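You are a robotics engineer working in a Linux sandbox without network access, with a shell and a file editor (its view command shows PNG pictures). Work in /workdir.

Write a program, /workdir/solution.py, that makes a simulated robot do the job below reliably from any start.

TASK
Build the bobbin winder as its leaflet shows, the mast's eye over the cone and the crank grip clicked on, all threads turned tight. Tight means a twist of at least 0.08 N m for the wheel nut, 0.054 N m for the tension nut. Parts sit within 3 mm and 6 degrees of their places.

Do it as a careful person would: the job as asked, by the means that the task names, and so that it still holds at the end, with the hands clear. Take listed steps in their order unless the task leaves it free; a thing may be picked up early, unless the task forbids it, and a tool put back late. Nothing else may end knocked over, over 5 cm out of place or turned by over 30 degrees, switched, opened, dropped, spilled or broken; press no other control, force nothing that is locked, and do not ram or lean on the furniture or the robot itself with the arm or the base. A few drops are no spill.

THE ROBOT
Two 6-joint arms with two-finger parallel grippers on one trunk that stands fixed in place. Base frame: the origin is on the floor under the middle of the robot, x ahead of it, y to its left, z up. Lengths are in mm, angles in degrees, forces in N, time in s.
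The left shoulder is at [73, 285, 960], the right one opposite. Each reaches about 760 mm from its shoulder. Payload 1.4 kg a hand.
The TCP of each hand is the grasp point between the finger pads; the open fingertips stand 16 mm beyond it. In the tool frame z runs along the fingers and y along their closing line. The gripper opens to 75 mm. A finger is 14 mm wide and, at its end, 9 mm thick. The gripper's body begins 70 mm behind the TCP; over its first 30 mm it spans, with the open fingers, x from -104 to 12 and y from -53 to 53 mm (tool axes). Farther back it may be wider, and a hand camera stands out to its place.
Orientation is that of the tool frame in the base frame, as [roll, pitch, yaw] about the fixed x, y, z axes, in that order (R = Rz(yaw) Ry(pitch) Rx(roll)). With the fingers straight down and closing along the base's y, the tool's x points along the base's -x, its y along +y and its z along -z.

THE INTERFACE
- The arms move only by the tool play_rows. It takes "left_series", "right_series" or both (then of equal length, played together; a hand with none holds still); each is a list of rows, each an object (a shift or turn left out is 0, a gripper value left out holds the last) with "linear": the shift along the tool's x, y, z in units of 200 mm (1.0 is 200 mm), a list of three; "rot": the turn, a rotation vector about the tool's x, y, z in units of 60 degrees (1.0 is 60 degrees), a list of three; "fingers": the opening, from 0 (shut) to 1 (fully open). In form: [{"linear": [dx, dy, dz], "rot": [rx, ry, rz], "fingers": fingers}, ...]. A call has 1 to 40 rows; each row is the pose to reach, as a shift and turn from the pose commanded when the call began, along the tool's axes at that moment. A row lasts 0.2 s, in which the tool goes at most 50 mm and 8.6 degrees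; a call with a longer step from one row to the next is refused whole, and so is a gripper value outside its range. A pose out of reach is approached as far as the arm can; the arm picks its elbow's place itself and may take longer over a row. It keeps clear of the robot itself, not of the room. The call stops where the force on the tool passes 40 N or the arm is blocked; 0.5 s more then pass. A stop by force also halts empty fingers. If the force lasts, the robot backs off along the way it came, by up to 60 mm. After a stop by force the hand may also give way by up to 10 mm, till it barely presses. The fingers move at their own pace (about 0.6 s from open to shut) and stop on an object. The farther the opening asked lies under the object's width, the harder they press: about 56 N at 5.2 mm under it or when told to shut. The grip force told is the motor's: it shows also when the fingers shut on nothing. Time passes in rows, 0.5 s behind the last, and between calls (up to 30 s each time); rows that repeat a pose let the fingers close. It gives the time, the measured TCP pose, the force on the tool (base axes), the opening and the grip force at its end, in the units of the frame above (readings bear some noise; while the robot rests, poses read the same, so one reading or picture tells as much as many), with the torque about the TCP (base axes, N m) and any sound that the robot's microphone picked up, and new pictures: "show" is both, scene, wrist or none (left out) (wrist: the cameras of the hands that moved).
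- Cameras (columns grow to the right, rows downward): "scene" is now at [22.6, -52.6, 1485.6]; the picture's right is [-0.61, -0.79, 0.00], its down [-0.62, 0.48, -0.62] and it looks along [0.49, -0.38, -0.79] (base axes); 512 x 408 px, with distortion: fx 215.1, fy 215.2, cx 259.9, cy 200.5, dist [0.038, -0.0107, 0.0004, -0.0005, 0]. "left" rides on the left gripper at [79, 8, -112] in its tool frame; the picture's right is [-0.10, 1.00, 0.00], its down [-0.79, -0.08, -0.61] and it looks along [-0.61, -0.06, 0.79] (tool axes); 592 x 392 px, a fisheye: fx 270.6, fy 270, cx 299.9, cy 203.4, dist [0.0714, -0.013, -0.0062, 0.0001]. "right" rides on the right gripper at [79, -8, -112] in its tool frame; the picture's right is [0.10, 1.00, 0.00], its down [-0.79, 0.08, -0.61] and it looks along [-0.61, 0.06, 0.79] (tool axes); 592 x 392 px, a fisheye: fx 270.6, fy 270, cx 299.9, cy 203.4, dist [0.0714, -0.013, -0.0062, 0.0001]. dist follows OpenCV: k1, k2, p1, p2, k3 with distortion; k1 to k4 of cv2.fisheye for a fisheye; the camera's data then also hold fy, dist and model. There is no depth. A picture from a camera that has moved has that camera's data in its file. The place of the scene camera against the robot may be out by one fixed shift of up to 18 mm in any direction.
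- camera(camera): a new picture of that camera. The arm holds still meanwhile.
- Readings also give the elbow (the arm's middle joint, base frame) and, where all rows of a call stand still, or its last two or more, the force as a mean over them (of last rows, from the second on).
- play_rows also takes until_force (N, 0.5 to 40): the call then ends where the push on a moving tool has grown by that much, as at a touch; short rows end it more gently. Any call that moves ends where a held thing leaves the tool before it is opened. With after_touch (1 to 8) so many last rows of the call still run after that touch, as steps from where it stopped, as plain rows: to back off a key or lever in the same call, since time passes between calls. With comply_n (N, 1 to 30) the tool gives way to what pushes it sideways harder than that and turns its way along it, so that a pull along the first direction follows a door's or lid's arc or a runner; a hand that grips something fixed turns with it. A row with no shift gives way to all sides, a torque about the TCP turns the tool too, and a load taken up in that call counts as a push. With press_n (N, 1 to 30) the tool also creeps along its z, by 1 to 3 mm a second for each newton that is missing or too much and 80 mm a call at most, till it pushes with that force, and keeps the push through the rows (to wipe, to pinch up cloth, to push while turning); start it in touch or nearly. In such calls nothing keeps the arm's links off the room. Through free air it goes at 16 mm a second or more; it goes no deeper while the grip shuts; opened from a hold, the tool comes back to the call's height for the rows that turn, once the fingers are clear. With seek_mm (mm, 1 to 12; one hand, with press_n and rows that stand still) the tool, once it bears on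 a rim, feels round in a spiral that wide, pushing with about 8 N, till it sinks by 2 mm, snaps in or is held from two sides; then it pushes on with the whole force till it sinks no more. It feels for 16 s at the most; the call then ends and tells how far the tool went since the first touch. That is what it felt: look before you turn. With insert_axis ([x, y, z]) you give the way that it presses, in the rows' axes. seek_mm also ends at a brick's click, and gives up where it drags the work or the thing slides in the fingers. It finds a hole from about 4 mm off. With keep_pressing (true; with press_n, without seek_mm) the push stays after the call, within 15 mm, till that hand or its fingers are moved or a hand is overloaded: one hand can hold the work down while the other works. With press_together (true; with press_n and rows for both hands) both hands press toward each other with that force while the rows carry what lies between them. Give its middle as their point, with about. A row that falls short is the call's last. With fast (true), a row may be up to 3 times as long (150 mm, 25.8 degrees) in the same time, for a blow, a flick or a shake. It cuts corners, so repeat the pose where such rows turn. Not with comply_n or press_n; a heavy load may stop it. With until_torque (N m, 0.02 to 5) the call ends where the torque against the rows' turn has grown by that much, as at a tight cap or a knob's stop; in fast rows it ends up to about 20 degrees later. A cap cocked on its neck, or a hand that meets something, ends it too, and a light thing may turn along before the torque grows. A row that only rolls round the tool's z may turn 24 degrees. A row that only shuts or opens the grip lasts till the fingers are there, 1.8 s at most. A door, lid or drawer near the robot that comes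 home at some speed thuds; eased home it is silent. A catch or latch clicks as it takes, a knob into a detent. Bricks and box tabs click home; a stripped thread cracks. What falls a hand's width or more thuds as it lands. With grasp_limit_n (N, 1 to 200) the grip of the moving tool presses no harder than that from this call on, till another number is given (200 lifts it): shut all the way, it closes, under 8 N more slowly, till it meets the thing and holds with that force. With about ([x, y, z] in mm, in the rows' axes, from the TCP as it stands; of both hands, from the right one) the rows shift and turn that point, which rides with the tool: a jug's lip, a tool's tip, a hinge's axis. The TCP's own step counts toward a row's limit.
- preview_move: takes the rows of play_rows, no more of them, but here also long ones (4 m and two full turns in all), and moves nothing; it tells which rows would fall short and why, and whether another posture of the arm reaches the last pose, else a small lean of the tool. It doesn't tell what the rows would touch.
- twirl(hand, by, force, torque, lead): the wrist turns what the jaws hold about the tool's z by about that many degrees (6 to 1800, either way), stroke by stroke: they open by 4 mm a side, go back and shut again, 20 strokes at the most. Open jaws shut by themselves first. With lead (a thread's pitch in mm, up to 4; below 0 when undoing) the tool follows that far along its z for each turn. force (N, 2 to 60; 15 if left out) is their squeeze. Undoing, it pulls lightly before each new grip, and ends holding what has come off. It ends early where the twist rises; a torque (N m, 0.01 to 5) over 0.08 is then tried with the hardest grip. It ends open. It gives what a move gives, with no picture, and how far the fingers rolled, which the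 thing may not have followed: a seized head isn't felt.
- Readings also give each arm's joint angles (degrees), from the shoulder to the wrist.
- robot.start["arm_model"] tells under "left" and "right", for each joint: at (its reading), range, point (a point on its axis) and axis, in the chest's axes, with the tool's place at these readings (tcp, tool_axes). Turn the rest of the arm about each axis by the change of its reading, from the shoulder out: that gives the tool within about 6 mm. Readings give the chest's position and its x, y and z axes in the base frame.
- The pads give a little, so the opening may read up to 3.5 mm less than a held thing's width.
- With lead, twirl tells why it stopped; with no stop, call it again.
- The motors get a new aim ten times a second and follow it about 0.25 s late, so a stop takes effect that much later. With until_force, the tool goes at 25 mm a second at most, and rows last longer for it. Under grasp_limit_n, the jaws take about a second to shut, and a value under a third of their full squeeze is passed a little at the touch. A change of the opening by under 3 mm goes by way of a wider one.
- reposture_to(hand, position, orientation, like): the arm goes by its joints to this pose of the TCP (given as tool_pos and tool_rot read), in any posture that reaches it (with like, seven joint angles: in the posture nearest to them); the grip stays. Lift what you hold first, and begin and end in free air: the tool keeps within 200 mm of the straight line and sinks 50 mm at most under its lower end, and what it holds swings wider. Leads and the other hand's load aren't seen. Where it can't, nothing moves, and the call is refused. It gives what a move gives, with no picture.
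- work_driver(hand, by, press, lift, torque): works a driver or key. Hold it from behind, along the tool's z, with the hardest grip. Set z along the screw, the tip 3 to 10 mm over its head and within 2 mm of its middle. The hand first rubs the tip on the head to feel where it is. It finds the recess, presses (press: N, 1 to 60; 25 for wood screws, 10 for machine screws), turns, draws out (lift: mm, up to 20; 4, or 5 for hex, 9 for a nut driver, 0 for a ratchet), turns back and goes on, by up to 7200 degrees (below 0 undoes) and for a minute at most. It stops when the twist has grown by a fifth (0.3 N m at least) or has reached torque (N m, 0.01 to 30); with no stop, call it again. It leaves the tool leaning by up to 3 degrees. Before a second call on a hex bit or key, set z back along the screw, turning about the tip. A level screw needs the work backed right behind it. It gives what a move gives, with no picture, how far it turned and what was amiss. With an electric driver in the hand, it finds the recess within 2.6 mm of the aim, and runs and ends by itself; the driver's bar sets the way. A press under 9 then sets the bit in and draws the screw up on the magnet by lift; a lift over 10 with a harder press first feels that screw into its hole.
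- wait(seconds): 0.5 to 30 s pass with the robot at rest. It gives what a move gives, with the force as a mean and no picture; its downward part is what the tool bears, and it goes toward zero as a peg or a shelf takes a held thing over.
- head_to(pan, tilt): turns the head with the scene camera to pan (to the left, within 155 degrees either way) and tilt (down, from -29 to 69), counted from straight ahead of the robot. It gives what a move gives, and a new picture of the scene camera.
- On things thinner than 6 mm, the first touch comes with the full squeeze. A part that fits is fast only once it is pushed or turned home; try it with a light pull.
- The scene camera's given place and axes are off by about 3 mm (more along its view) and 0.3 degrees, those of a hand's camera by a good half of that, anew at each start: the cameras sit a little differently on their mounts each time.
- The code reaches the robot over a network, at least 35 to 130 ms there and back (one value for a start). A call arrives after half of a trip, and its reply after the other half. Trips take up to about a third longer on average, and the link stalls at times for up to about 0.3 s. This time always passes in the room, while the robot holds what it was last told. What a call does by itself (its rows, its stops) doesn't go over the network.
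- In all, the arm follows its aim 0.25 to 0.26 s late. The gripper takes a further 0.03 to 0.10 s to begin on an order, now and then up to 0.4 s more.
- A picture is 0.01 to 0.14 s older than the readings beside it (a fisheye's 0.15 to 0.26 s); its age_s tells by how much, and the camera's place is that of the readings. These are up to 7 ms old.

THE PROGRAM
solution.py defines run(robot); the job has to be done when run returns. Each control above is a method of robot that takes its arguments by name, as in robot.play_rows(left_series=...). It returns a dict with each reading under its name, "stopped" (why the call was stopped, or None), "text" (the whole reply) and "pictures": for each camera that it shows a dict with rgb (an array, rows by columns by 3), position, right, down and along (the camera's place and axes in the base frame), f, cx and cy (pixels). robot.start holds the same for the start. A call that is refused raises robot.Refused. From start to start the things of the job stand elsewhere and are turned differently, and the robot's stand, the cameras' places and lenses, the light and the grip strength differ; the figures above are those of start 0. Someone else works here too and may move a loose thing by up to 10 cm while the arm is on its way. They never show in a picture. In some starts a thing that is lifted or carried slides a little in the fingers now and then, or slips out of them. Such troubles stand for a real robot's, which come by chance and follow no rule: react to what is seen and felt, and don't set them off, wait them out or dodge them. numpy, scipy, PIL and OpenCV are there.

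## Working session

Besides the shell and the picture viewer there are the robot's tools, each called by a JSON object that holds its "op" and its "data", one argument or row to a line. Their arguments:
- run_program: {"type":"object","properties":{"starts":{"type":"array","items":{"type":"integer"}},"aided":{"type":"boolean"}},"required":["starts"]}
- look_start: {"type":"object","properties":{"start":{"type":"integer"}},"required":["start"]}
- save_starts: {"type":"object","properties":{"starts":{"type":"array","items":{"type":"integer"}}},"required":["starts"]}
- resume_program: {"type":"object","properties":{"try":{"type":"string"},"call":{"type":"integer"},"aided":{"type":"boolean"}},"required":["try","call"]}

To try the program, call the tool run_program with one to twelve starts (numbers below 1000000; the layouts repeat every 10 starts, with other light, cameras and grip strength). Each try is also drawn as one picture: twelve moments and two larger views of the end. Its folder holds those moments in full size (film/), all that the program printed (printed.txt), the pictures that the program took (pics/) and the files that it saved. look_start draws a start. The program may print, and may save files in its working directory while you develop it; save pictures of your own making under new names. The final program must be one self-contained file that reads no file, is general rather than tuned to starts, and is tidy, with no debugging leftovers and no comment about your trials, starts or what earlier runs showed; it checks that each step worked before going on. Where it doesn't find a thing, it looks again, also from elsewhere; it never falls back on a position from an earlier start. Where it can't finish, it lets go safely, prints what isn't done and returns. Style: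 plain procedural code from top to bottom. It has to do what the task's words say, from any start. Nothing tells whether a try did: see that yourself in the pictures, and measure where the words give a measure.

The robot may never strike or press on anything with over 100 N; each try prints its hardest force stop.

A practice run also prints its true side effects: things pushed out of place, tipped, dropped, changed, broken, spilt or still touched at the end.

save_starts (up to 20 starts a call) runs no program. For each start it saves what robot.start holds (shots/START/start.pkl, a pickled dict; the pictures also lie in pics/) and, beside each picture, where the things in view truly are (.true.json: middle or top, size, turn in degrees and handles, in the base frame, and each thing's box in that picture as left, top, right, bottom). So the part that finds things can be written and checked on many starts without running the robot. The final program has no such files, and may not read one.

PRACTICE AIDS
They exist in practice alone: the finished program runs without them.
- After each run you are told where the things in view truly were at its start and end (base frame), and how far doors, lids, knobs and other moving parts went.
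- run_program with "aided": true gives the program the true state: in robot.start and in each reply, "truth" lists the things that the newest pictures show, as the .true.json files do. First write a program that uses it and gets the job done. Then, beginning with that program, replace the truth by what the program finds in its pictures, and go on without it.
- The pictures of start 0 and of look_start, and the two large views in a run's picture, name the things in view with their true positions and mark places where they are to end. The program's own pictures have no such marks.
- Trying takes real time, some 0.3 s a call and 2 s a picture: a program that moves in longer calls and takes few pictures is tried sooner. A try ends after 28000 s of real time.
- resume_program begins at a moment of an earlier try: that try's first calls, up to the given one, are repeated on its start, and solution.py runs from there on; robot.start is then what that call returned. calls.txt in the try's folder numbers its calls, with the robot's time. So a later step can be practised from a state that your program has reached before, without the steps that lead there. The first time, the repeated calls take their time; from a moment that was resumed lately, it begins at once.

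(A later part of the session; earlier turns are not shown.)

```bash
cd /workdir && cat dev/drops.py | head -30; timeout 500 python dev/drops.py 2>&1 | tail -50
```

```text
exec(open('/workdir/dev/common.py').read())
import re
for d in sorted(glob.glob('/workdir/runs/0[23]*')):
    if not os.path.exists(d+'/log.txt'): continue
    lines=open(d+'/log.txt').read().split('\n'); kind=None; hits=[]
    for i,l in enumerate(lines):
        m=re.search(r'\] +pick (.*?) (left|right) tilt (\S+)',l)
        if m: kind=m.group(1); tilt=m.group(3); np_=int(l[1:].split()[0])
        if 'PRINT' in l and ('left the tool' in l or 'left the hand' in l): hits.append((int(l[1:].split()[0]),kind,tilt,np_,lines[i-2][:70],re.findall(r'row \d+',l)))
    if not hits: continue
    run,L=load(os.path.basename(d))
    for n,kind,tilt,np_,prev,row in hits:
        c=[e for e in L if e[0]=='call' and e[1]==n][0]; rows=len(c[3].get('left_series') or c[3].get('right_series') or [])
        tr=[(t['centre'],t['tilt']) for e in L if e[0]=='call' and n+2<e[1]<n+60 for t in e[4].get('truth',[]) if t['name']=='thread mast'][:1] if kind=='mast' else ''
        b=[t['centre'] for e in L if e[0]=='call' for t in e[4].get('truth',[]) if t['name']=='winder base'][:1]
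        print(os.path.basename(d),n,kind,'tilt',tilt,row,'of',rows,prev[prev.find(']')+1:][:40],tr,b if kind=='mast' else '')
025_start78 1415 mast tilt -32 [] of 0    in? False [ -4.  -12.2 -31.1] [([473.0, 102.0, 825.0], 1)] [[523.0, 51.0, 772.0]]
027_start85 745 cone tilt 50 [] of 0    see cone pick 0.65 0.77 [-0.8 -0.5 -0  
028_start94 406 disc tilt 15 ['row 7'] of 7    see disc pick 0.41 0.28 [0.3 0.8 0.9]  
028_start95 87 washer tilt 20 ['row 7'] of 7    see washer pick 0.73 0.72 [-1.1  1.    
028_start96 695 cone tilt 60 ['row 12'] of 26    takeover moved [ 0.1 -0.  -0.1  0.4 -  
028_start96 918 mast tilt 43 ['row 13'] of 22    takeover moved [-0.1  0.1 -0.1  0.4   [([653.0, -62.0, 747.0], 92)] [[432.0, 217.0, 772.0]]
028_start96 1040 mast tilt 43 ['row 11'] of 24   work yaw 180.0 stroke 0.0 tilt -50 [([556.0, 36.0, 747.0], 92)] [[432.0, 217.0, 772.0]]
031_start120 114 wheel tilt 46 ['row 7'] of 7    see wheel pick 0.37 0.71 [ 0.3 -1.3 -  
031_start120 683 mast tilt -32 ['row 9'] of 10    near [-0.3  2.4 15. ] true [-1.   3.4 [([681.0, -77.0, 747.0], 92)] [[572.0, -241.0, 772.0]]
031_start126 728 mast tilt 44 ['row 8'] of 17   picked w 2.5 sc 0.46 slip [ 0.2  0.7 - [([580.0, -59.0, 748.0], 92)] [[432.0, 217.0, 772.0]]
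031_start126 787 mast tilt -21 ['row 15'] of 30   work yaw 0.0 stroke 0.0 tilt 71 [([534.0, 60.0, 748.0], 92)] [[432.0, 217.0, 772.0]]
031_start126 836 mast tilt 28 [] of 0    see mast pick 0.7 0.81 [-0.1 -2.1  0. [([526.0, 39.0, 748.0], 92)] [[432.0, 217.0, 772.0]]
031_start127 246 spindle tilt 20 ['row 9'] of 16   work yaw -80.0 stroke 0.0 tilt 19  
031_start129 857 mast tilt -24 [] of 0    in? False [ -4.9  11.9 -39.6] [([574.0, 153.0, 824.0], 2)] [[563.0, 168.0, 772.0]]
034_start136 305 mast tilt -32 ['row 23'] of 31   work yaw 0.0 stroke 0.0 tilt 60 [([446.0, 210.0, 757.0], 93)] [[432.0, 217.0, 772.0]]
035_start153 113 wheel tilt 15 ['row 7'] of 7    see wheel pick 0.71 0.84 [-0.7  0.3    
035_start155 252 spindle tilt 25 ['row 8'] of 11   work yaw 80.0 stroke 0.0 tilt 24  
035_start156 548 rod tilt 26 [] of 0   work yaw -160.0 stroke 0.0 tilt 24  
```

```bash
cd /workdir && awk '/STEP mast 0/,0' runs/035_start157/log.txt | cut -c1-200 | head -150
```

```text
[577 1168] STEP mast 0
[577 1168]  turning [ 0. 31. 33. 37.]
[586 1185]  inspect mast True [-1.6  0.5 -2.9 92. ]
[586 1185]  detour mast 61
[586 1185]  pick mast right tilt -2 at [ 4. -8. 77.]
[589 1203]   see mast pick 0.69 0.9 [-1.  -0.6  1.3]
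[593 1212]   see mast pick 0.42 0.9 [-0.1  0.3  0.3]
[599 1222]  picked w 2.1 sc 0.86 slip [ 0.2  0.5 -0.8 -0.5  0.6 -0.6] err [-1.1 -0.3 -3.6 92. ]
[607 1240]  laid mast [ 366. -548.  746.] err [-1.9 -1.5  0.9 92. ]
[616 1254]  inspect mast True [ 0.9 -1.2 -0.3 92. ]
[616 1254]  detour mast 61
[616 1254]  pick mast right tilt -31 at [ 4. -7. 84.]
[619 1271]   see mast pick 0.61 0.93 [-0.5 -0.1  1.3]
[623 1280]   see mast pick 0.59 0.89 [0.4 1.1 0.1]
[629 1290]  picked w 2.5 sc 0.64 slip [-0.7  0.7 -0.9 -1.5 -1.3 -0.4] err [ 1.  -2.7 -1.5 92. ]
[629 1290]  work yaw 180.0 stroke 0.0 tilt 60
[633 1305]   watch True 386
[635 1305]    side foot 0.59 152 arm 0.53 96 base 0.8 corr [ 0.1  0.1  0.8 -0.1  0.1 -0.1] yaw -176 1 true (-179.0, 1)
[635 1305]   near [-1.2 -1.3 13.8] true [ 0.2 -2.4 13.1  1. ] slip [-0.5 -1.1 -0.1] sc 0.7 0.8
[638 1310]    side foot 0.65 145 arm 0.45 95 base 0.78 corr [ 0.3  0.1  0.8 -0.4  0.4 -0.3] yaw 176 0 true (177.0, 0)
[638 1310]   near [-0.4 -0.7  4.2] true [-0.8  0.1  4.   0. ] slip [-0.4 -1.3 -0.2] sc 0.72 0.78
[639 1316]   in? False [ -3.2   9.1 -10.5]
[641 1316]    side foot 0.43 132 arm 0.42 95 base 0.79 corr [ 0.3  0.1  0.8 -0.4  0.4 -0.3] yaw -179 1 true (-180.0, 4)
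[641 1316]   touch [-4.1  6.1 -9.6] true [ -3.6   4.9 -10.6   4. ] slip [-0.   0.6  0.2] sc 0.62 0.79
[641 1316]   withdraw
[644 1322] PRINT Trying the mast again: the mast is stuck
[655 1342] STEP mast 1
[655 1342]  pick mast right tilt -10 at [  1.   1. 112.]
[658 1351]   see mast pick 0.55 0.88 [ 7.2  5.8 -1.2]
[660 1355]   see mast pick 0.36 0.79 [0.  0.1 0.4]
[663 1358]  picked w 2.8 sc 0.43 slip [-0.3  0.2 -0.3 -0.6 -0.8  0.4] err [ -2.6  -1.8 -15.3   2. ]
[663 1358]  work yaw 0.0 stroke 0.0 tilt -10
[667 1374]   watch True 535
[669 1374]    side foot 0.61 102 arm 0.56 61 base 0.77 corr [ 0.  -0.7 -8.9  1.   0.5 -1.2] yaw -8 1 true (0.0, 2)
[669 1374]   near [ 5.2 -1.3 10.6] true [ 8.7 -5.8  1.7  2. ] slip [ 1.   0.  -4.2] sc 0.43 0.77
[672 1378]    side foot 0.64 101 arm 0.52 53 base 0.78 corr [  0.1  -1.  -14.2   1.3   0.6  -0.5] yaw -6 0 true (8.0, 0)
[672 1378]   near [ 0.8 -1.7 12.1] true [ 6.6 -8.5 -0.1  0. ] slip [ 1.3  0.2 -1.5] sc 0.4 0.78
[673 1384]   in? False [-2.1 -3.3 11.2]
[675 1384]    side foot 0.65 100 arm 0.2 24 base 0.78 corr [  0.2  -1.  -14.2   2.    0.8  -1.4] yaw 1 1 true (14.0, 1)
[675 1384]   touch [-3.  -4.6 11. ] true [  2.9 -10.2   0.3   1. ] slip [ 1.5  0.  -2.1] sc 0.43 0.78
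[676 1395]   rub [0.4 1.2] 2.0 [-0.3 -0.3 11. ]
[676 1395]   in? False [-0.3 -0.3 11. ]
[677 1403]   rub [0.6 1.4] 2.7 [-0.4 -0.  11. ]
[677 1403]   in? False [-0.4 -0.  11. ]
[677 1403]   withdraw
[682 1406]    side foot 0.65 101 arm 0.14 28 base 0.76 corr [  0.3  -1.1 -14.2   2.4   0.9  -1.7] yaw -1 0 true (13.0, 0)
[682 1406]   near [ 1. -0. 13.] true [ 7.3 -5.8  2.1  0. ] slip [ 1.9  0.1 -2.7] sc 0.37 0.76
[684 1414]   in? False [-2.   1.1  9.5]
[686 1414]    side foot 0.67 100 arm 0.26 24 base 0.79 corr [  0.3  -1.1 -14.2   2.6   1.   -1.8] yaw 0 1 true (13.0, 1)
[686 1414]   touch [-2.6  1.  10.3] true [ 4.3 -4.6  0.5  1. ] slip [ 2.2  0.2 -3.2] sc 0.4 0.79
[687 1425]   rub [0.9 1.1] 2.2 [ 0.4  1.8 10.9]
[687 1425]   in? False [ 0.4  1.8 10.9]
[688 1434]   rub [ 0.7 -0. ] 2.9 [ 0.5  0.6 11. ]
[688 1434]   in? False [ 0.5  0.6 11. ]
[688 1434]   withdraw
[693 1437]    side foot 0.64 98 arm 0.12 13 base 0.78 corr [  0.1  -1.1 -14.2   1.7   0.7  -0.6] yaw -1 0 true (13.0, 0)
[693 1437]   near [ 1.1 -0.2 14.9] true [ 4.8 -6.   3.   0. ] slip [ 2.  -0.3 -1.1] sc 0.39 0.78
[695 1445]   in? False [-0.2 -0.4 10.6]
[697 1445]    side foot 0.6 98 arm 0.29 25 base 0.78 corr [  0.2  -0.9 -14.2   1.5   0.5   0. ] yaw 1 2 true (14.0, 1)
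[697 1445]   touch [-2.3 -1.8 12.5] true [ 2.  -8.3  0.2  1. ] slip [ 1.1 -0.4 -0.5] sc 0.37 0.78
[698 1456]   rub [1.2 1.2] 2.4 [ 1.8  0.8 13.7]
[698 1456]   in? False [ 1.8  0.8 13.7]
[699 1464]   rub [0.2 0.8] 3.1 [ 0.5 -0.1 13. ]
[699 1464]   in? False [ 0.5 -0.1 13. ]
[699 1464]   withdraw
[704 1467]    side foot 0.66 100 arm 0.25 33 base 0.79 corr [  0.3  -1.5 -14.2   3.    1.1  -1.5] yaw -1 1 true (12.0, 0)
[704 1467]   near [ 2.2  0.2 12.7] true [ 9.6 -5.   1.3  0. ] slip [ 2.6  0.3 -1.8] sc 0.41 0.79
[706 1475]   in? False [ 1.5  0.1 10.9]
[708 1475]    side foot 0.67 100 arm 0.27 37 base 0.77 corr [  0.3  -1.6 -14.2   2.7   0.9  -0.3] yaw 0 1 true (12.0, 1)
[708 1475]   touch [ 0.6 -0.6 12.9] true [ 8.1 -5.1  0.6  1. ] slip [ 2.5  0.2 -0.7] sc 0.43 0.77
[709 1486]   rub [1.1 1.2] 2.6 [2.4 2.4 4. ]
[709 1486]   in? False [2.4 2.4 4. ]
[710 1495]   rub [-0.3 -0.2] 3.3 [0.9 1.7 4. ]
[710 1495]   in? False [0.9 1.7 4. ]
[710 1495]   withdraw
[715 1498]    side foot 0.65 99 arm 0.16 22 base 0.75 corr [  0.3  -1.4 -14.2   2.7   0.9  -1. ] yaw 1 1 true (13.0, 0)
[715 1498]   near [-0.4  0.9 13.2] true [ 7.1 -3.7  1.9  0. ] slip [ 2.5  0.1 -2. ] sc 0.46 0.75
[717 1506]   in? False [-0.1  0.3 10.5]
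[719 1506]    side foot 0.65 99 arm 0.22 25 base 0.77 corr [  0.7  -1.2 -14.2   3.7   1.   -1.8] yaw 0 1 true (12.0, 1)
[719 1506]   touch [-0.5  0.8  9.9] true [ 7.4 -4.3  0.5  1. ] slip [ 3.7  0.4 -2.6] sc 0.42 0.77
[720 1517]   rub [1.2 1.1] 2.8 [ 1.   0.6 10.7]
[720 1517]   in? False [ 1.   0.6 10.7]
[721 1526]   rub [0.6 0.7] 3.5 [ 1.   1.5 10.5]
[721 1526]   in? False [ 1.   1.5 10.5]
[721 1526]   withdraw
[727 1530]    side foot 0.67 99 arm 0.61 24 base 0.79 corr [  0.3  -0.8 -14.2   2.1   0.6  -0.8] yaw 1 1 true (12.0, 1)
[727 1530]   near [ 0.2 -1.6 15.5] true [ 0.6 -9.  12.7  1. ] slip [ 2.6  0.2 -1.5] sc 0.42 0.79
[729 1538]   in? False [2.6 1.2 2.1]
[731 1538]    side foot 0.68 101 arm 0.2 33 base 0.78 corr [  0.3  -0.9 -14.2   2.3   0.8  -1.8] yaw 0 0 true (11.0, 0)
[731 1538]   touch [1.8 0.2 1.7] true [ 2.8 -7.1 -0.2  0. ] slip [ 2.4  0.2 -3. ] sc 0.44 0.78
[732 1549]   rub [0.9 1. ] 3.0 [1.9 1.3 1.1]
[732 1549]   in? False [1.9 1.3 1.1]
[733 1557]   rub [-0.3  0.2] 3.7 [1.4 0.7 1.2]
[733 1557]   in? False [1.4 0.7 1.2]
[733 1557]   withdraw
[738 1561]    side foot 0.65 100 arm 0.07 25 base 0.78 corr [  0.3  -1.1 -14.2   2.3   0.9  -1.6] yaw 0 0 true (12.0, 0)
[738 1561]   near [ 0.6 -0.5 14.3] true [ 4.1 -6.8  2.9  0. ] slip [ 2.1  0.2 -2.7] sc 0.41 0.78
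[740 1569]   in? False [1.  0.8 9.2]
[742 1569]    side foot 0.7 101 arm 0.33 24 base 0.81 corr [  0.5  -1.1 -14.2   3.4   1.1  -2.8] yaw 0 1 true (12.0, 0)
[742 1569]   touch [1.3 0.7 8.1] true [ 4.4 -5.5 -0.2  0. ] slip [ 3.4  0.5 -3.6] sc 0.39 0.81
[743 1579]   rub [0.6 0.9] 3.2 [0.5 1.4 2. ]
[743 1579]   in? False [0.5 1.4 2. ]
[744 1588]   rub [0.3 0.1] 3.9 [ 2.6  2.4 -4.7]
[744 1588]   in? True [ 2.6  2.4 -4.7]
[748 1594]   push 3 [  1.6   1.  -14.5]
[750 1594]    side foot 0.64 78 arm 0.27 34 base 0.83 corr [  0.2  -0.7 -14.2   1.6   0.6  -1.1] yaw 1 1 true (-3.0, 1)
[750 1594]   touch [  0.4  -0.3 -12.4] true [ -2.1   0.7 -24.6   1. ] slip [ 1.5 -0.  -2. ] sc 0.41 0.83
[751 1605]   rub [0. 0.] 2.0 [  1.9   0.6 -12.4]
[753 1609]   push 5 [  0.3   0.3 -12.8]
[755 1609]    side foot 0.63 83 arm 0.38 37 base 0.82 corr [  0.6  -1.5 -14.2   3.5   1.1  -1.3] yaw 0 1 true (0.0, 0)
[755 1609]   touch [  0.8   2.9 -11.5] true [  0.2   0.8 -23.7   0. ] slip [ 2.8  2.5 -0.3] sc 0.38 0.82
[756 1620]   rub [1.3 1.2] 2.5 [  1.    2.1 -11.2]
[758 1624]   push 7 [  1.6   2.8 -12. ]
[760 1624]    side foot 0.6 80 arm 0.26 33 base 0.82 corr [  0.1  -0.6 -14.2   0.6   0.1   0.8] yaw 0 1 true (-2.0, 0)
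[760 1624]   touch [  0.1  -0.5 -10.4] true [ -1.1   0.4 -24.3   0. ] slip [0.9 0.1 0.2] sc 0.37 0.82
[761 1635]   rub [0. 0.] 3.0 [ 1.9  0.5 -9.7]
[763 1639]   push 9 [  0.5   0.4 -10.9]
[765 1639]    side foot 0.57 80 arm 0.31 32 base 0.84 corr [ -0.   -0.5 -14.2   0.4   0.1   0.6] yaw 0 1 true (-3.0, 0)
[765 1639]   touch [ -0.1  -0.1 -10.1] true [ -1.2   1.7 -24.2   0. ] slip [-0.   0.2  0.4] sc 0.3 0.84
[765 1639]   lowered False
[765 1639]   withdraw
[772 1647]    side foot 0.64 100 arm 0.52 23 base 0.8 corr [  0.1  -1.  -14.2   1.6   0.7  -0.9] yaw 0 1 true (-3.0, 1)
[772 1647]   near [2.3 1.  8.9] true [-1.4  1.1 -2.5  1. ] slip [ 0.7  0.4 -1.8] sc 0.34 0.8
[772 1647]   withdraw
[774 1652] PRINT Trying the mast again: the mast didn't go on
[777 1656] PRINT The right hand didn't get clear: there is no place for the mast
[782 1667] STEP mast 2
[782 1667]  work yaw 0.0 stroke 0.0 tilt -11
[786 1679]   watch True 534
[788 1679]    side foot 0.66 103 arm 0.32 39 base 0.79 corr [ 0.4 -1.   0.   3.   1.2 -3.4] yaw 14 0 true (-4.0, 0)
[788 1679]   near [ 1.8  0.7 13.3] true [-5.9  6.5  3.2  0. ] slip [ 2.   2.8 -3.3] sc 0.35 0.79
[791 1685]    side foot 0.55 98 arm 0.48 18 base 0.79 corr [ 0.2 -1.2  0.   2.3  0.9 -1.8] yaw 0 1 true (-17.0, 0)
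[791 1685]   near [-0.4 -3.9 11.6] true [-6.4  5.3 -0.2  0. ] slip [ 1.5  0.1 -1.5] sc 0.37 0.79
[792 1691]   in? False [-2.9 -4.1 10.7]
[794 1691]    side foot 0.54 98 arm 0.44 18 base 0.77 corr [ 0.1 -1.1  0.   1.7  0.8 -1.3] yaw 0 1 true (-17.0, 1)
[794 1691]   touch [-2.3 -4.2 11.5] true [-7.9  4.9  0.5  1. ] slip [ 1.4  0.1 -1.1] sc 0.36 0.77
[795 1702]   rub [0.6 1.2] 2.0 [ 0.7  0.2 12.1]
[795 1702]   in? False [ 0.7  0.2 12.1]
[796 1711]   rub [0.1 1.1] 2.7 [ 1.1  0.8 12.2]
[796 1711]   in? False [ 1.1  0.8 12.2]
[796 1711]   withdraw
[801 1714]    side foot 0.48 98 arm 0.5 16 base 0.8 corr [ 0.1 -1.1  0.   1.7  0.7 -1.2] yaw 0 0 true (-17.0, 0)
[801 1714]   near [-1.  -0.3 12.6] true [-5.4  9.4  0.   0. ] slip [ 1.6  0.2 -0.5] sc 0.42 0.8
[803 1723]   in? False [-1.5  0.3 11.1]
[805 1723]    side foot 0.5 98 arm 0.0 0 base 0.81 corr [ 0.1 -1.   0.   1.4  0.7 -1.1] yaw 0 1 true (-17.0, 1)
[805 1723]   touch [-2.7 -0.1 11.1] true [-6.4 10.4  0.2  1. ] slip [ 1.1 -0.3 -1.6] sc 0.41 0.81
[806 1734]   rub [1.1 1.2] 2.2 [ 1.6  1.5 12. ]
[806 1734]   in? False [ 1.6  1.5 12. ]
[807 1742]   rub [0.2 0.3] 2.9 [ 0.8  0.5 11.5]
[807 1742]   in? False [ 0.8  0.5 11.5]
```

```bash
cd /workdir && awk '/STEP mast 2/,0' runs/035_start157/log.txt | grep -E "STEP|PRINT|pick|seated|lowered|work|laid|eye|END" | cut -c1-200 | head -40; echo; awk '/STEP mast 0/,0' runs/035_start156/log.txt | grep -v "side foot" | cut -c1-200 | head -90
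```

```text
[782 1667] STEP mast 2
[782 1667]  work yaw 0.0 stroke 0.0 tilt -11
[869 1909] PRINT Trying the mast again: the mast didn't go on
[877 1922] STEP mast 3
[877 1922]  work yaw -0.0 stroke 0.0 tilt -12
[964 2157] PRINT Trying the mast again: the mast didn't go on
[967 2161] PRINT The right hand didn't get clear: there is no place for the mast
[972 2173] STEP mast 4
[972 2173]  work yaw 0.0 stroke 0.0 tilt -12
[1077 2457]   lowered True
[1086 2475]  seated True 2 seen [-0.   0.2 -0.2] true [0.  1.2 0.8 1. ]
[1086 2475]  eye True -1.02
[1088 2481] END cpu 328.67

[1014 2110] STEP mast 0
[1014 2110]  turning [ 0. 37. 30. 31.]
[1023 2130]  inspect mast True [-2.9  1.8  0.9 92. ]
[1023 2130]  DRAG mast right 29 [-75.  27.   0.] lean 55 from [ 646. -188.  742.] spot [-55. -39. 156.]
[1024 2135]   takeover moved [-0.   0.2 -0.4  0.2  0.   0. ] 5.1
[1048 2177]  inspect mast True [-4.6  3.5  2.5 92. ]
[1048 2177]  DRAG mast right 25 [-75.  27.   0.] lean 55 from [ 646. -178.  744.] spot [ 2. -4. 36.]
[1059 2206]   takeover moved [ 0.   0.2 -0.4  0.1 -0.  -0. ] 1.1
[1064 2213]  inspect mast True [ 0.8  2.1  1.9 92. ]
[1064 2213]  detour mast 43
[1064 2213]  pick mast right tilt 38 at [ 4. -6. 52.]
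[1065 2224]   takeover moved [ 0.  -0.   0.4 -0.1 -0.  -0. ] 11.1
[1067 2225]   see mast pick 0.63 0.89 [ 0.7 -0.6  1.9]
[1071 2234]   see mast pick 0.38 0.86 [-0.6 -0.5  0.4]
[1076 2242]  picked w 2.1 sc 0.5 slip [-0.3 -0.1  1.2  0.2 -0.3  2.1] err [ 0.5  0.6 -1.8 92. ]
[1084 2258]  laid mast [ 412. -151.  746.] err [ 3.3  2.   0.9 92. ]
[1095 2280]  inspect mast True [ 0.3  0.9  0.8 92. ]
[1095 2280]  pick mast left tilt -32 at [ 4. -7. 62.]
[1098 2293]   see mast pick 0.7 0.91 [-0.1  0.   0.1]
[1101 2299]   see mast pick 0.52 0.93 [1.1 0.2 0.1]
[1106 2307]  picked w 2.3 sc 0.8 slip [-0.1  0.  -0.3 -0.1 -0.2  1.6] err [ 1.3 -0.3  1.  92. ]
[1106 2307] PRINT Trying the mast again: the mast can't be brought to its place in this grasp
[1109 2315] STEP mast 1
[1109 2315] PRINT Trying the mast again: the mast can't be brought to its place in this grasp
[1117 2334]  laid mast [425.  51. 746.] err [ 1.9  0.4  0.9 92. ]
[1120 2340] STEP mast 2
[1129 2354]  inspect mast True [-0.4 -0.4 -0.1 92. ]
[1129 2354]  pick mast left tilt -32 at [ 4. -7. 62.]
[1132 2366]   see mast pick 0.65 0.9 [-1.7  0.2  1.6]
[1136 2374]   see mast pick 0.65 0.94 [-0.  -0.7 -2.3]
[1141 2382]  picked w 2.2 sc 0.75 slip [-0.7 -0.6 -3.2  0.7 -0.9 -2.1] err [ 1.1 -0.1  2.3 92. ]
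[1141 2382] PRINT Trying the mast again: the mast can't be brought to its place in this grasp
[1144 2392] STEP mast 3
[1144 2392] PRINT Trying the mast again: the mast can't be brought to its place in this grasp
[1152 2414]  laid mast [468.  38. 746.] err [-1.  -0.7  0.9 92. ]
[1155 2420] STEP mast 4
[1162 2432]   takeover moved [-0.1 -0.1  0.4 -0.2  0.1  0.1] 1.2
[1164 2438]  inspect mast True [-0.6 -0.8 -0.4 92. ]
[1164 2438]  pick mast left tilt -33 at [ 4. -7. 62.]
[1167 2450]   see mast pick 0.67 0.94 [-1.7 -0.6  1.1]
[1170 2457]   see mast pick 0.65 0.88 [-0.5 -0.8 -1.2]
[1175 2465]  picked w 2.2 sc 0.85 slip [-0.5 -0.1  0.1  0.3 -0.5 -0.8] err [ 0.4  1.4 -0.4 92. ]
[1175 2465]  work yaw -0.0 stroke 0.0 tilt 61
[1180 2482]   watch True 538
[1182 2482]   near [ 1.8  1.5 14.5] true [ 2.2  0.7 13.   1. ] slip [ 0.1 -0.1 -0.5] sc 0.73 0.65
[1185 2488]   near [2.5 1.1 2.9] true [ 2.5 -0.8  2.9  0. ] slip [ 0.2 -0.6 -2.1] sc 0.76 0.7
[1186 2495]   in? False [-0.9 -1.3 -0.5]
[1188 2495]   touch [-1.6  0.2  0.9] true [-1.5 -1.2 -0.   0. ] slip [-0.3  0.2 -0.8] sc 0.79 0.72
[1189 2507]   rub [-0.3 -0.3] 2.0 [ 0.6 -0.1  0.6]
[1189 2507]   in? False [ 0.6 -0.1  0.6]
[1190 2516]   rub [-0.6 -0.2] 2.7 [-0.6 -1.3  0.6]
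[1190 2516]   in? False [-0.6 -1.3  0.6]
[1190 2516]   withdraw
[1196 2521]   near [ 1.7 -2.4 13.5] true [ 1.5 -3.8 12.8  1. ] slip [-0.4 -0.1 -1.1] sc 0.8 0.7
[1198 2530]   in? False [-1.2 -1.2 -0.5]
[1200 2530]   touch [-2.3  0.   0.4] true [-1.7 -1.5 -0.1  0. ] slip [-0.8  0.6 -0.9] sc 0.8 0.69
[1201 2542]   rub [ 0.2 -0.3] 2.2 [ 2.7 -3.8 -6. ]
[1201 2542]   in? True [ 2.7 -3.8 -6. ]
[1205 2548]   push 4 [  1.3  -1.4 -23.6]
[1207 2548]   touch [  2.3  -2.4 -23.3] true [  1.1  -1.4 -24.2   2. ] slip [-0.4 -0.2 -0.7] sc 0.76 0.7
[1207 2548]   lowered True
[1211 2556] PRINT Trying the mast again: the left arm was stopped: a pose was out of reach
[1222 2576] STEP mast 5
[1222 2576]  pick mast left tilt -15 at [ 2. -1. 87.]
[1225 2582]   see mast pick 0.6 0.84 [-3.   2.3 -0.1]
[1229 2591]   see mast pick 0.46 0.77 [0.8 0.8 0.4]
[1232 2594]  picked w 2.7 sc 0.59 slip [ 0.2  0.1 -0.1 -0.1  0.5 -0. ] err [ 3.2 -1.2  0.2  1. ]
[1232 2594]  work yaw -0.0 stroke 0.0 tilt -15
[1236 2603]   watch True 537
[1238 2603]   near [ 3.4  0.4 14.1] true [ 3.8 -0.  14.3  1. ] slip [1.5 0.1 0.8] sc 0.56 0.66
[1241 2607]   near [-0.9 -1.2  6.5] true [-0.2 -1.6  6.1  1. ] slip [ 2.6 -0.6  0.3] sc 0.54 0.7
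[1242 2613]   in? True [ 0.7 -0.9 -5. ]
[1245 2619]   push 4 [  1.1  -0.9 -24.3]
[1247 2619]   touch [ -0.2   0.4 -25.6] true [ -0.1   0.  -23.9   0. ] slip [ 2.2 -0.4 -0.5] sc 0.54 0.67
[1247 2619]   lowered True
[1256 2636]  seated True 2 seen [ 0.  -0.1 -0.5] true [ 1.2 -0.4 -0.1  2. ]
[1256 2636]  eye True -0.12
[1256 2636] RESULT mast True cpu 334
[1256 2636] CHECKPOINT mast
[1258 2642] END cpu 334.32
```

```bash
cd /workdir && awk '/STEP seat 0/,/STEP cone 0/' runs/035_start150/log.txt | cut -c1-170 | head -110
```

```text
[587 1271] STEP seat 0
[592 1284]   see seat insp 0.85 0.91 [2.5 1.6 2.4]
[592 1284]  pick seat right tilt 20 at [-3.  1. 27.]
[595 1287]   see seat pick 0.78 0.75 [1.6 0.5 1.6]
[597 1291]   see seat pick 0.55 0.33 [-0.1 -0.7  0.5]
[600 1294]  picked w 20.0 sc 0.64 slip [-0.7 -1.1  0.   0.7 -0.3  0.4] err [ 1.8  1.9 -0.7  0. ]
[600 1294]  work yaw 130.0 stroke 0.0 tilt 19
[603 1300]    rod top [ 0.8 -4.9 -0.3] true [ 0.3 -0.9 -0.5  0. ]
[603 1300]   near [ 1.  -1.1 33.9] true [ 1.7 -1.3 34.3  2. ] slip [ 0.1 -0.2  0.7] sc 0.64 0.79
[605 1303]   near [0.8 0.4 5.6] true [ 0.7 -1.2  5.3  0. ] slip [ 0.6 -0.5  0.8] sc 0.67 0.78
[606 1307]   in? False [-0.4 -0.9 -0.1]
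[607 1307]   touch [-1.4 -0.4 -0. ] true [-0.4 -2.   0.3  0. ] slip [ 0.8 -0.5  0.8] sc 0.66 0.8
[608 1316]   rub [ 0.1 -0. ] 2.0 [-1.4 -0.1  0.2]
[608 1316]   in? False [-1.4 -0.1  0.2]
[609 1325]   rub [0.9 0. ] 2.7 [0.  0.6 0.3]
[609 1325]   in? False [0.  0.6 0.3]
[609 1325]   withdraw
[616 1332]    rod top [ 0.8 -4.9 -0.3] true [ 0.4  0.1 -0.5  0. ]
[616 1332]   near [ 0.9  0.4 34.3] true [ 0.9 -0.2 34.3  0. ] slip [ 0.3 -0.1  0.7] sc 0.63 0.83
[618 1339]   in? False [-0.4 -0.8 -0.5]
[619 1339]   touch [-0.8 -0.1  0. ] true [-0.3 -1.   0.3  0. ] slip [ 0.6 -0.5  0.8] sc 0.62 0.81
[620 1348]   rub [0.2 0. ] 2.2 [-1.  -0.4  0.1]
[620 1348]   in? False [-1.  -0.4  0.1]
[621 1357]   rub [0.9 0.3] 2.9 [-1.  -0.3  0.1]
[621 1357]   in? False [-1.  -0.3  0.1]
[621 1357]   withdraw
[628 1365]    rod top [ 0.8 -4.9 -0.3] true [ 0.4  0.1 -0.5  0. ]
[628 1365]   near [-0.4 -0.9 33.6] true [-0.3 -1.  33.3  0. ] slip [ 0.1 -0.3  0.7] sc 0.68 0.84
[630 1372]   in? False [-0.1 -1.  -0.8]
[631 1372]   touch [0.3 0.6 0.2] true [ 0.7 -1.2  0.3  0. ] slip [ 0.7 -0.6  0.7] sc 0.65 0.79
[632 1380]   rub [ 0.2 -0.1] 2.4 [ 0.6 -0.6  0.6]
[632 1380]   in? False [ 0.6 -0.6  0.6]
[633 1389]   rub [-0.2  0.3] 3.1 [-0.3  0.5  0.6]
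[633 1389]   in? False [-0.3  0.5  0.6]
[633 1389]   withdraw
[640 1397]    rod top [ 0.8 -4.9 -0.3] true [ 0.4  0.1 -0.5  0. ]
[640 1397]   near [-0.3 -1.5 32.6] true [-0.4 -2.  32.3  1. ] slip [ 0.1 -0.2  0.7] sc 0.67 0.83
[642 1404]   in? False [-0.1 -0.5 -0.5]
[643 1404]   touch [0.3 0.9 0.2] true [ 0.9 -0.2  0.3  1. ] slip [ 0.6 -0.6  0.8] sc 0.64 0.82
[644 1412]   rub [ 0.1 -0.3] 2.6 [0.5 0.1 0.4]
[644 1412]   in? False [0.5 0.1 0.4]
[645 1421]   rub [-0.2 -0.4] 3.3 [0.5 0.5 0.2]
[645 1421]   in? False [0.5 0.5 0.2]
[645 1421]   withdraw
[652 1429]    rod top [ 0.8 -4.9 -0.3] true [ 0.4  0.1 -0.5  0. ]
[652 1429]   near [ 0.4 -0.4 33. ] true [ 0.7 -1.2 33.3  0. ] slip [ 0.2 -0.3  0.7] sc 0.64 0.81
[654 1436]   in? False [ 0.1 -1.4 -0.3]
[655 1436]   touch [-0.1 -0.3 -0.4] true [ 0.7 -1.2  0.3  0. ] slip [ 0.6 -0.4  0.4] sc 0.58 0.81
[656 1445]   rub [ 0.1 -0.2] 2.8 [-0.   1.6  0.4]
[656 1445]   in? False [-0.   1.6  0.4]
[657 1453]   rub [ 0.2 -1.2] 3.5 [ 0.6 -2.4  0.2]
[657 1453]   in? False [ 0.6 -2.4  0.2]
[657 1453]   withdraw
[664 1461]    rod top [ 0.8 -4.9 -0.3] true [ 0.4  0.1 -0.5  0. ]
[664 1461]   near [ 0.2 -1.1 34.3] true [ 0.6 -2.1 34.3  2. ] slip [ 0.1 -0.2  0.7] sc 0.66 0.81
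[666 1468]   in? False [-0.2  0.6 -0.6]
[667 1468]   touch [ 0.2  1.7 -0.4] true [ 0.9 -0.2  0.3  1. ] slip [ 0.6 -0.4  0.4] sc 0.6 0.82
[668 1476]   rub [ 0.1 -0.6] 3.0 [0.9 0.  0.2]
[668 1476]   in? False [0.9 0.  0.2]
[669 1485]   rub [-0.4 -0.6] 3.7 [-0.9  2.3  0.4]
[669 1485]   in? False [-0.9  2.3  0.4]
[669 1485]   withdraw
[676 1493]    rod top [ 0.8 -4.9 -0.3] true [ 0.3 -0.9 -0.5  0. ]
[676 1493]   near [-0.3 -0.4 32.6] true [-0.4 -2.  32.3  2. ] slip [ 0.2 -0.3  0.7] sc 0.67 0.82
[678 1500]   in? False [-0.4 -1.6 -0.7]
[679 1500]   touch [-0.3 -0.   0.1] true [ 0.6 -2.1  0.3  0. ] slip [ 0.7 -0.7  0.8] sc 0.62 0.81
[680 1509]   rub [ 0.2 -0.6] 3.2 [-0.9 -0.1  0.2]
[680 1509]   in? False [-0.9 -0.1  0.2]
[681 1517]   rub [ 0.7 -0.5] 3.9 [-0.6  0.1  0.2]
[681 1517]   in? False [-0.6  0.1  0.2]
[681 1517]   withdraw
[688 1525]    rod top [ 0.8 -4.9 -0.3] true [ 0.4  0.1 -0.5  0. ]
[688 1525]   near [ 0.8 -2.  34.2] true [ 0.7 -1.2 33.3  1. ] slip [ 0.1 -0.1  0.7] sc 0.73 0.79
[688 1525]   withdraw
[690 1528] PRINT Trying the seat again: the seat didn't go on
[691 1528]   takeover moved [-0.  -0.1  0.4 -0.3  0.1  0. ] 0.9
[693 1530] STEP seat 1
[693 1530]  work yaw 70.0 stroke 0.0 tilt 21
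[696 1536]    rod top [-0.5 -0.8 -0.1] true [ 0.4  0.1 -0.5  0. ]
[696 1536]   near [ 1.6 -4.  33.6] true [ 1.2 -4.2 33.1  0. ] slip [ 0.1 -0.3  0.7] sc 0.68 0.84
[698 1539]   near [0.  0.4 4.6] true [-1.2  0.2  5.1  1. ] slip [ 0.1 -0.5  0.7] sc 0.68 0.85
[699 1543]   in? True [-1.  -6.1 -9.3]
[707 1556]   push 4 [  0.1  -1.4 -72.4]
[708 1556]   touch [ -0.4  -0.4 -71.7] true [ -0.7  -0.7 -71.    0. ] slip [ 0.4 -0.   0.3] sc 0.7 0.84
[708 1556]   lowered True
[712 1560]  seated True 1 seen [-0.4 -0.4  0.2] true [-0.7 -0.7  0.   0. ]
[712 1560] RESULT seat True cpu 147
[712 1560] CHECKPOINT seat
[712 1560] STEP cone 0
```

```bash
cd /workdir && for d in runs/035_* runs/034_* runs/031_* runs/028_*; do echo "$(basename $d): $(awk '/STEP rod 0/,/STEP seat 0/' $d/log.txt | grep seated | tail -1 | cut -d']' -f2-) | $(grep 'rod top' $d/log.txt | head -1 | cut -d']' -f2-) | n=$(grep -c 'rod top' $d/log.txt)"; done; awk '/STEP seat 0/,/STEP cone 0/' runs/035_start155/log.txt | grep -E "rod top|STEP|touch|work|seated" | cut -c1-150
```

```text
035_start150:   seated True 2 seen [-0.   0.  -0.1] true [ 0.3 -0.9 -0.5  0. ] |     rod top [ 0.8 -4.9 -0.3] true [ 0.3 -0.9 -0.5  0. ] | n=9
035_start151:   seated True 2 seen [ 0.   0.1 -0.1] true [-0.4 -0.2 -0.5  0. ] |     rod top [-0.2  0.2 -0.1] true [-0.4 -0.2 -0.5  0. ] | n=3
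035_start152:   seated True 2 seen [ 0.1 -0.1 -0.2] true [-0.2 -1.3 -0.5  0. ] |     rod top [ 0.2 -0.1 -0.2] true [-0.2 -1.3 -0.5  0. ] | n=1
035_start153:   seated True 2 seen [-0.3  0.   0.1] true [-0.   0.  -0.5  0. ] |     rod top [-0.7 -1.4  0.1] true [ 0.   0.  -0.5  0. ] | n=2
035_start154:   seated True 2 seen [-0.  0.  0.] true [ 0.4  0.  -0.5  0. ] |     rod top [-0.1 -0.   0. ] true [ 0.4  0.  -0.5  0. ] | n=1
035_start155:   seated True 2 seen [-0.1 -0.1 -0.4] true [ 0.2  0.8 -0.5  0. ] |     rod top [ 0.1 -0.5 -0.4] true [ 0.2  0.8 -0.5  0. ] | n=22
035_start156:   seated True 2 seen [-0.1  0.1  0.1] true [17.7 12.4 13.5  0. ] |     rod top [-5.5  0.7 -0.1] true [17.7 12.4 13.5  0. ] | n=1
035_start157:   seated True 2 seen [ 0.   0.1 -0.1] true [ 0.7  0.7 -0.5  0. ] |     rod top [-0.1  0.2 -0.1] true [ 0.7  0.7 -0.5  0. ] | n=1
035_start158:   seated True 2 seen [-0.3  0.1 -0.2] true [-0.4  1.7 -0.5  0. ] |     rod top [-0.6 -0.3 -0.2] true [-0.4  1.7 -0.5  0. ] | n=1
035_start159:   seated True 2 seen [ 0.  -0.1 -0.5] true [-0.5  0.1 -0.5  0. ] |     rod top [ 1.   0.5 -0.5] true [-0.5  0.1 -0.5  0. ] | n=5
034_start130:   seated True 2 seen [-0.1  0.1  0.2] true [-0.7 -0.7 -0.5  0. ] |     rod top [-0.5 -1.8  0.1] true [-0.7 -0.7 -0.5  0. ] | n=1
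034_start132:   seated True 2 seen [ 0.1 -0.1 -0.4] true [ 0.5 -0.7 -0.5  0. ] |     rod top [ 0.2 -0.7 -0.4] true [ 0.5 -0.7 -0.5  0. ] | n=1
034_start134:   seated True 2 seen [-0.   0.1 -0.1] true [-0.3 -0.7 -0.5  0. ] |     rod top [-0.7 -0.2 -0.1] true [-0.3 -0.7 -0.5  0. ] | n=2
034_start136:   seated True 2 seen [-0.1  0.  -0.4] true [ 0.4 -0.4 -0.5  0. ] |     rod top [ 0.1 -0.2 -0.4] true [ 0.4 -0.4 -0.5  0. ] | n=1
034_start139:   seated True 2 seen [-0.1  0.2 -0.4] true [-0.5  0.1 -0.5  0. ] |     rod top [ 0.3  0.2 -0.4] true [-0.5  0.1 -0.5  0. ] | n=3
034_start146:   seated True 2 seen [ 0.1  0.1 -0.3] true [ 0.4 -0.4 -0.5  0. ] |     rod top [-0.  -0.3 -0.3] true [ 0.4 -0.4 -0.5  0. ] | n=1
031_start120:   seated True 2 seen [-0.   0.  -0.3] true [ 0.4  0.1 -0.5  0. ] |     rod top [ 0.3 -0.9  0. ] true [ 0.4  0.1 -0.5  0. ] | n=2
031_start121:   seated True 2 seen [ 0.1 -0.1 -0.4] true [-0.8  0.1 -0.5  0. ] |     rod top [-0.4 -0.7 -0.4] true [-0.8  0.1 -0.5  0. ] | n=2
031_start122:   seated True 2 seen [ 0.1  0.  -0.3] true [-0.9 -0.6 -0.5  0. ] |     rod top [ 0.4 -0.2 -0.3] true [-0.9 -0.6 -0.5  0. ] | n=1
031_start123:   seated True 2 seen [ 0.1 -0.  -0.1] true [ 1.   1.  -0.5  0. ] |     rod top [-0.2 -1.1 -0.1] true [ 1.   1.  -0.5  0. ] | n=1
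031_start124:   seated True 2 seen [ 0.1  0.1 -0. ] true [ 0.4  0.  -0.5  0. ] |     rod top [-0.8 -0.5 -0. ] true [ 0.4  0.  -0.5  0. ] | n=2
031_start125:   seated True 2 seen [ 0.1 -0.  -0.1] true [-0.5  0.1 -0.5  0. ] |     rod top [-0.7 -0.5 -0.1] true [-0.5  0.1 -0.5  0. ] | n=2
031_start126:   seated True 2 seen [ 0.  -0.1 -0.6] true [-0.3 -1.2 -0.5  0. ] |     rod top [ 0.  -0.6 -0.6] true [-0.3 -1.2 -0.5  0. ] | n=1
031_start127:   seated True 2 seen [-0.1 -0.1 -0.1] true [-0.2  0.3 -0.5  0. ] |     rod top [-1.1  1.2 -0.1] true [-0.2  0.3 -0.5  0. ] | n=1
031_start128:   seated True 2 seen [-0.2 -0.1 -0.3] true [-0.4  1.7 -0.5  0. ] |     rod top [ 0.1 -0.3 -0.3] true [-0.4  1.7 -0.5  0. ] | n=1
031_start129:   seated True 2 seen [-0.   0.1 -0.3] true [-0.5  0.1 -0.5  0. ] |     rod top [ 0.4  0.  -0.3] true [-0.5  0.1 -0.5  0. ] | n=1
028_start90:   seated True 2 seen [-0.1  0.1 -0.2] true [ 0.3 -0.9 -0.5  0. ] |     rod top [-1.6  4.2 -0.3] true [ 0.3 -0.9 -0.5  0. ] | n=2
028_start91:   seated True 2 seen [-0.2  0.1 -0.2] true [-0.5  1.4 -0.5  0. ] |     rod top [-0.4  0.  -0.2] true [-0.5  1.4 -0.5  0. ] | n=2
028_start92:   seated True 2 seen [ 0.1  0.1 -0.4] true [-0.1  0.1 -0.5  0. ] |     rod top [ 0.6 -0.2 -0.4] true [-0.1  0.1 -0.5  0. ] | n=1
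028_start93:   seated True 2 seen [-0.1 -0.1  0.1] true [ 0.   0.  -0.5  0. ] |     rod top [-1.   0.2  0.1] true [ 0.   0.  -0.5  0. ] | n=1
028_start94:   seated True 2 seen [-0.2  0.1 -0.2] true [ 0.4  0.  -0.5  0. ] |     rod top [-0.5 -1.1 -0.2] true [ 0.4  0.  -0.5  0. ] | n=2
028_start95:  |  | n=0
028_start96:   seated True 2 seen [ 0.  -0.  -0.3] true [ 0.4 -0.4 -0.5  0. ] |     rod top [-0.1 -0.2 -0.3] true [ 0.4 -0.4 -0.5  0. ] | n=6
028_start97:   seated True 2 seen [-0.1  0.  -0.2] true [-0.2  0.3 -0.5  0. ] |     rod top [-1.   0.6 -0.2] true [-0.2  0.3 -0.5  0. ] | n=1
028_start98:   seated True 2 seen [-0.2  0.1  0.1] true [-0.4  1.7 -0.5  0. ] |     rod top [-0.7  0.4  0.1] true [-0.4  1.7 -0.5  0. ] | n=1
028_start99:   seated True 2 seen [-0.  -0.  -0.2] true [ 0.2 -0.7 -0.5  0. ] |     rod top [ 0.2  0.1 -0.2] true [ 0.2 -0.7 -0.5  0. ] | n=2
[639 1346] STEP seat 0
[653 1372]  work yaw 130.0 stroke 0.0 tilt -10
[656 1376]    rod top [ 0.1 -0.5 -0.4] true [ 0.2  0.8 -0.5  0. ]
[660 1384]   touch [3.4 1.9 1.1] true [3.7 3.4 0.4 1. ] slip [-0.3 -1.1  0.6] sc 0.72 0.71
[669 1409]    rod top [ 0.1 -0.5 -0.4] true [-1.9  0.1  0.5  4. ]
[672 1415]   touch [-0.2 -2.3  0.1] true [-0.5 -0.9  0.4  1. ] slip [-0.3 -1.1  0.6] sc 0.7 0.72
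[681 1441]    rod top [ 0.1 -0.5 -0.4] true [-3.3  1.5  0.5  5. ]
[684 1447]   touch [-1.5  1.  -0.4] true [0.9 2.  0.4 2. ] slip [-0.3 -1.1  0.7] sc 0.72 0.64
[693 1472]    rod top [ 0.1 -0.5 -0.4] true [-3.3  1.5  0.5  5. ]
[696 1479]   touch [-0.1 -0.9 -0.5] true [ 1.6 -0.1  0.4  0. ] slip [-0.3 -1.1  0.6] sc 0.73 0.6
[705 1505]    rod top [ 0.1 -0.5 -0.4] true [-3.3  1.5  0.5  6. ]
[708 1511]   touch [1.6 0.2 0.8] true [1.6 1.3 0.4 1. ] slip [-0.3 -1.1  0.7] sc 0.72 0.74
[717 1536]    rod top [ 0.1 -0.5 -0.4] true [-3.3  1.5  0.5  6. ]
[720 1543]   touch [-0.6  0.4 -0.3] true [1.6 1.3 0.4 1. ] slip [-0.3 -1.1  0.7] sc 0.75 0.6
[729 1568]    rod top [ 0.1 -0.5 -0.4] true [-3.3  2.9  0.5  6. ]
[732 1575]   touch [-0.8 -0.   0.1] true [2.3 0.6 0.4 1. ] slip [-0.3 -1.1  0.6] sc 0.73 0.57
[741 1600]    rod top [ 0.1 -0.5 -0.4] true [-4.   3.6  0.5  7. ]
[746 1606] STEP seat 1
[746 1606]  work yaw 170.0 stroke 0.0 tilt -10
[749 1610]    rod top [ 0.1 -0.5 -0.4] true [-4.   3.6  0.5  7. ]
[753 1616]   touch [-0.9  1.3 -0.1] true [-0.5  2.   0.4  1. ] slip [-0.2 -1.2  0.7] sc 0.7 0.8
[762 1642]    rod top [ 0.1 -0.5 -0.4] true [-3.3  2.9  0.5  7. ]
[765 1648]   touch [-0.1  0.1  0.6] true [0.2 1.3 0.4 0. ] slip [-0.2 -1.2  0.7] sc 0.7 0.77
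[774 1673]    rod top [ 0.1 -0.5 -0.4] true [-3.3  4.3  0.5  8. ]
[777 1680]   touch [ 0.   1.3 -0.1] true [-0.5  2.   0.4  0. ] slip [-0.2 -1.2  0.7] sc 0.7 0.77
[786 1705]    rod top [ 0.1 -0.5 -0.4] true [-3.3  4.3  0.5  8. ]
[789 1712]   touch [-0.1  0.2  0.2] true [0.2 1.3 0.4 1. ] slip [-0.2 -1.3  0.7] sc 0.7 0.81
[798 1737]    rod top [ 0.1 -0.5 -0.4] true [-3.3  4.3  0.5  8. ]
[801 1744]   touch [-0.   0.4  0.1] true [0.2 1.3 0.4 1. ] slip [-0.2 -1.3  0.7] sc 0.7 0.77
[810 1769]    rod top [ 0.1 -0.5 -0.4] true [-3.3  4.3  0.5  8. ]
[813 1776]   touch [-0.5 -0.4  0.3] true [-0.5  0.6  0.4  1. ] slip [-0.2 -1.2  0.7] sc 0.71 0.76
[822 1801]    rod top [ 0.1 -0.5 -0.4] true [-3.3  4.3  0.5  7. ]
[825 1808]   touch [-0.3  0.2 -0. ] true [-0.5  2.   0.4  1. ] slip [-0.2 -1.2  0.7] sc 0.7 0.8
[834 1833]    rod top [ 0.1 -0.5 -0.4] true [-4.   3.6  0.5  7. ]
[847 1862] STEP seat 2
[858 1881]  work yaw 40.0 stroke 0.0 tilt 11
[861 1885]    rod top [-3.6  8.5 -0.5] true [-4.   3.6  0.5  7. ]
[865 1892]   touch [0.7 1.5 0.1] true [1.  2.2 0.5 1. ] slip [-0.3 -0.1 -0.4] sc 0.76 0.78
[874 1918]    rod top [-3.6  8.5 -0.5] true [-4.   3.6  0.5  7. ]
[877 1925]   touch [1.2 2.3 0.2] true [1.  3.6 0.5 1. ] slip [-0.3 -0.1 -0.3] sc 0.74 0.78
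[886 1950]    rod top [-3.6  8.5 -0.5] true [-3.3  2.9  0.5  7. ]
[889 1957]   touch [-0.   1.4  0.8] true [0.3 2.9 0.5 1. ] slip [-0.4 -0.1 -0.3] sc 0.76 0.81
[898 1982]    rod top [-3.6  8.5 -0.5] true [-3.3  2.9  0.5  6. ]
[901 1989]   touch [0.5 0.6 0.4] true [1.  2.2 0.5 1. ] slip [-0.3 -0.1 -0.3] sc 0.73 0.8
[910 2014]    rod top [-3.6  8.5 -0.5] true [-3.3  2.9  0.5  7. ]
[913 2022]   touch [-1.2 -0.6  2.8] true [ 0.3  1.4 -0.5  1. ] slip [-2.1  0.3 -1.4] sc 0.42 0.76
[922 2047]    rod top [-3.6  8.5 -0.5] true [-3.3  4.3  0.5  8. ]
[925 2054]   touch [ 0.2 -0.9  0.5] true [ 0.3  0.  -0.5  1. ] slip [ 0.2 -0.  -0. ] sc 0.74 0.78 SLID 3.62
[935 2077]   touch [  0.    0.3 -69.8] true [ -0.5   1.5 -70.    2. ] slip [ 0.5 -0.1 -0.1] sc 0.71 0.86 SLID 3.62
[939 2082]  seated True 1 seen [-0.1  0.1  0.4] true [-0.5  1.5  0.   0. ]
[939 2082] STEP cone 0
```

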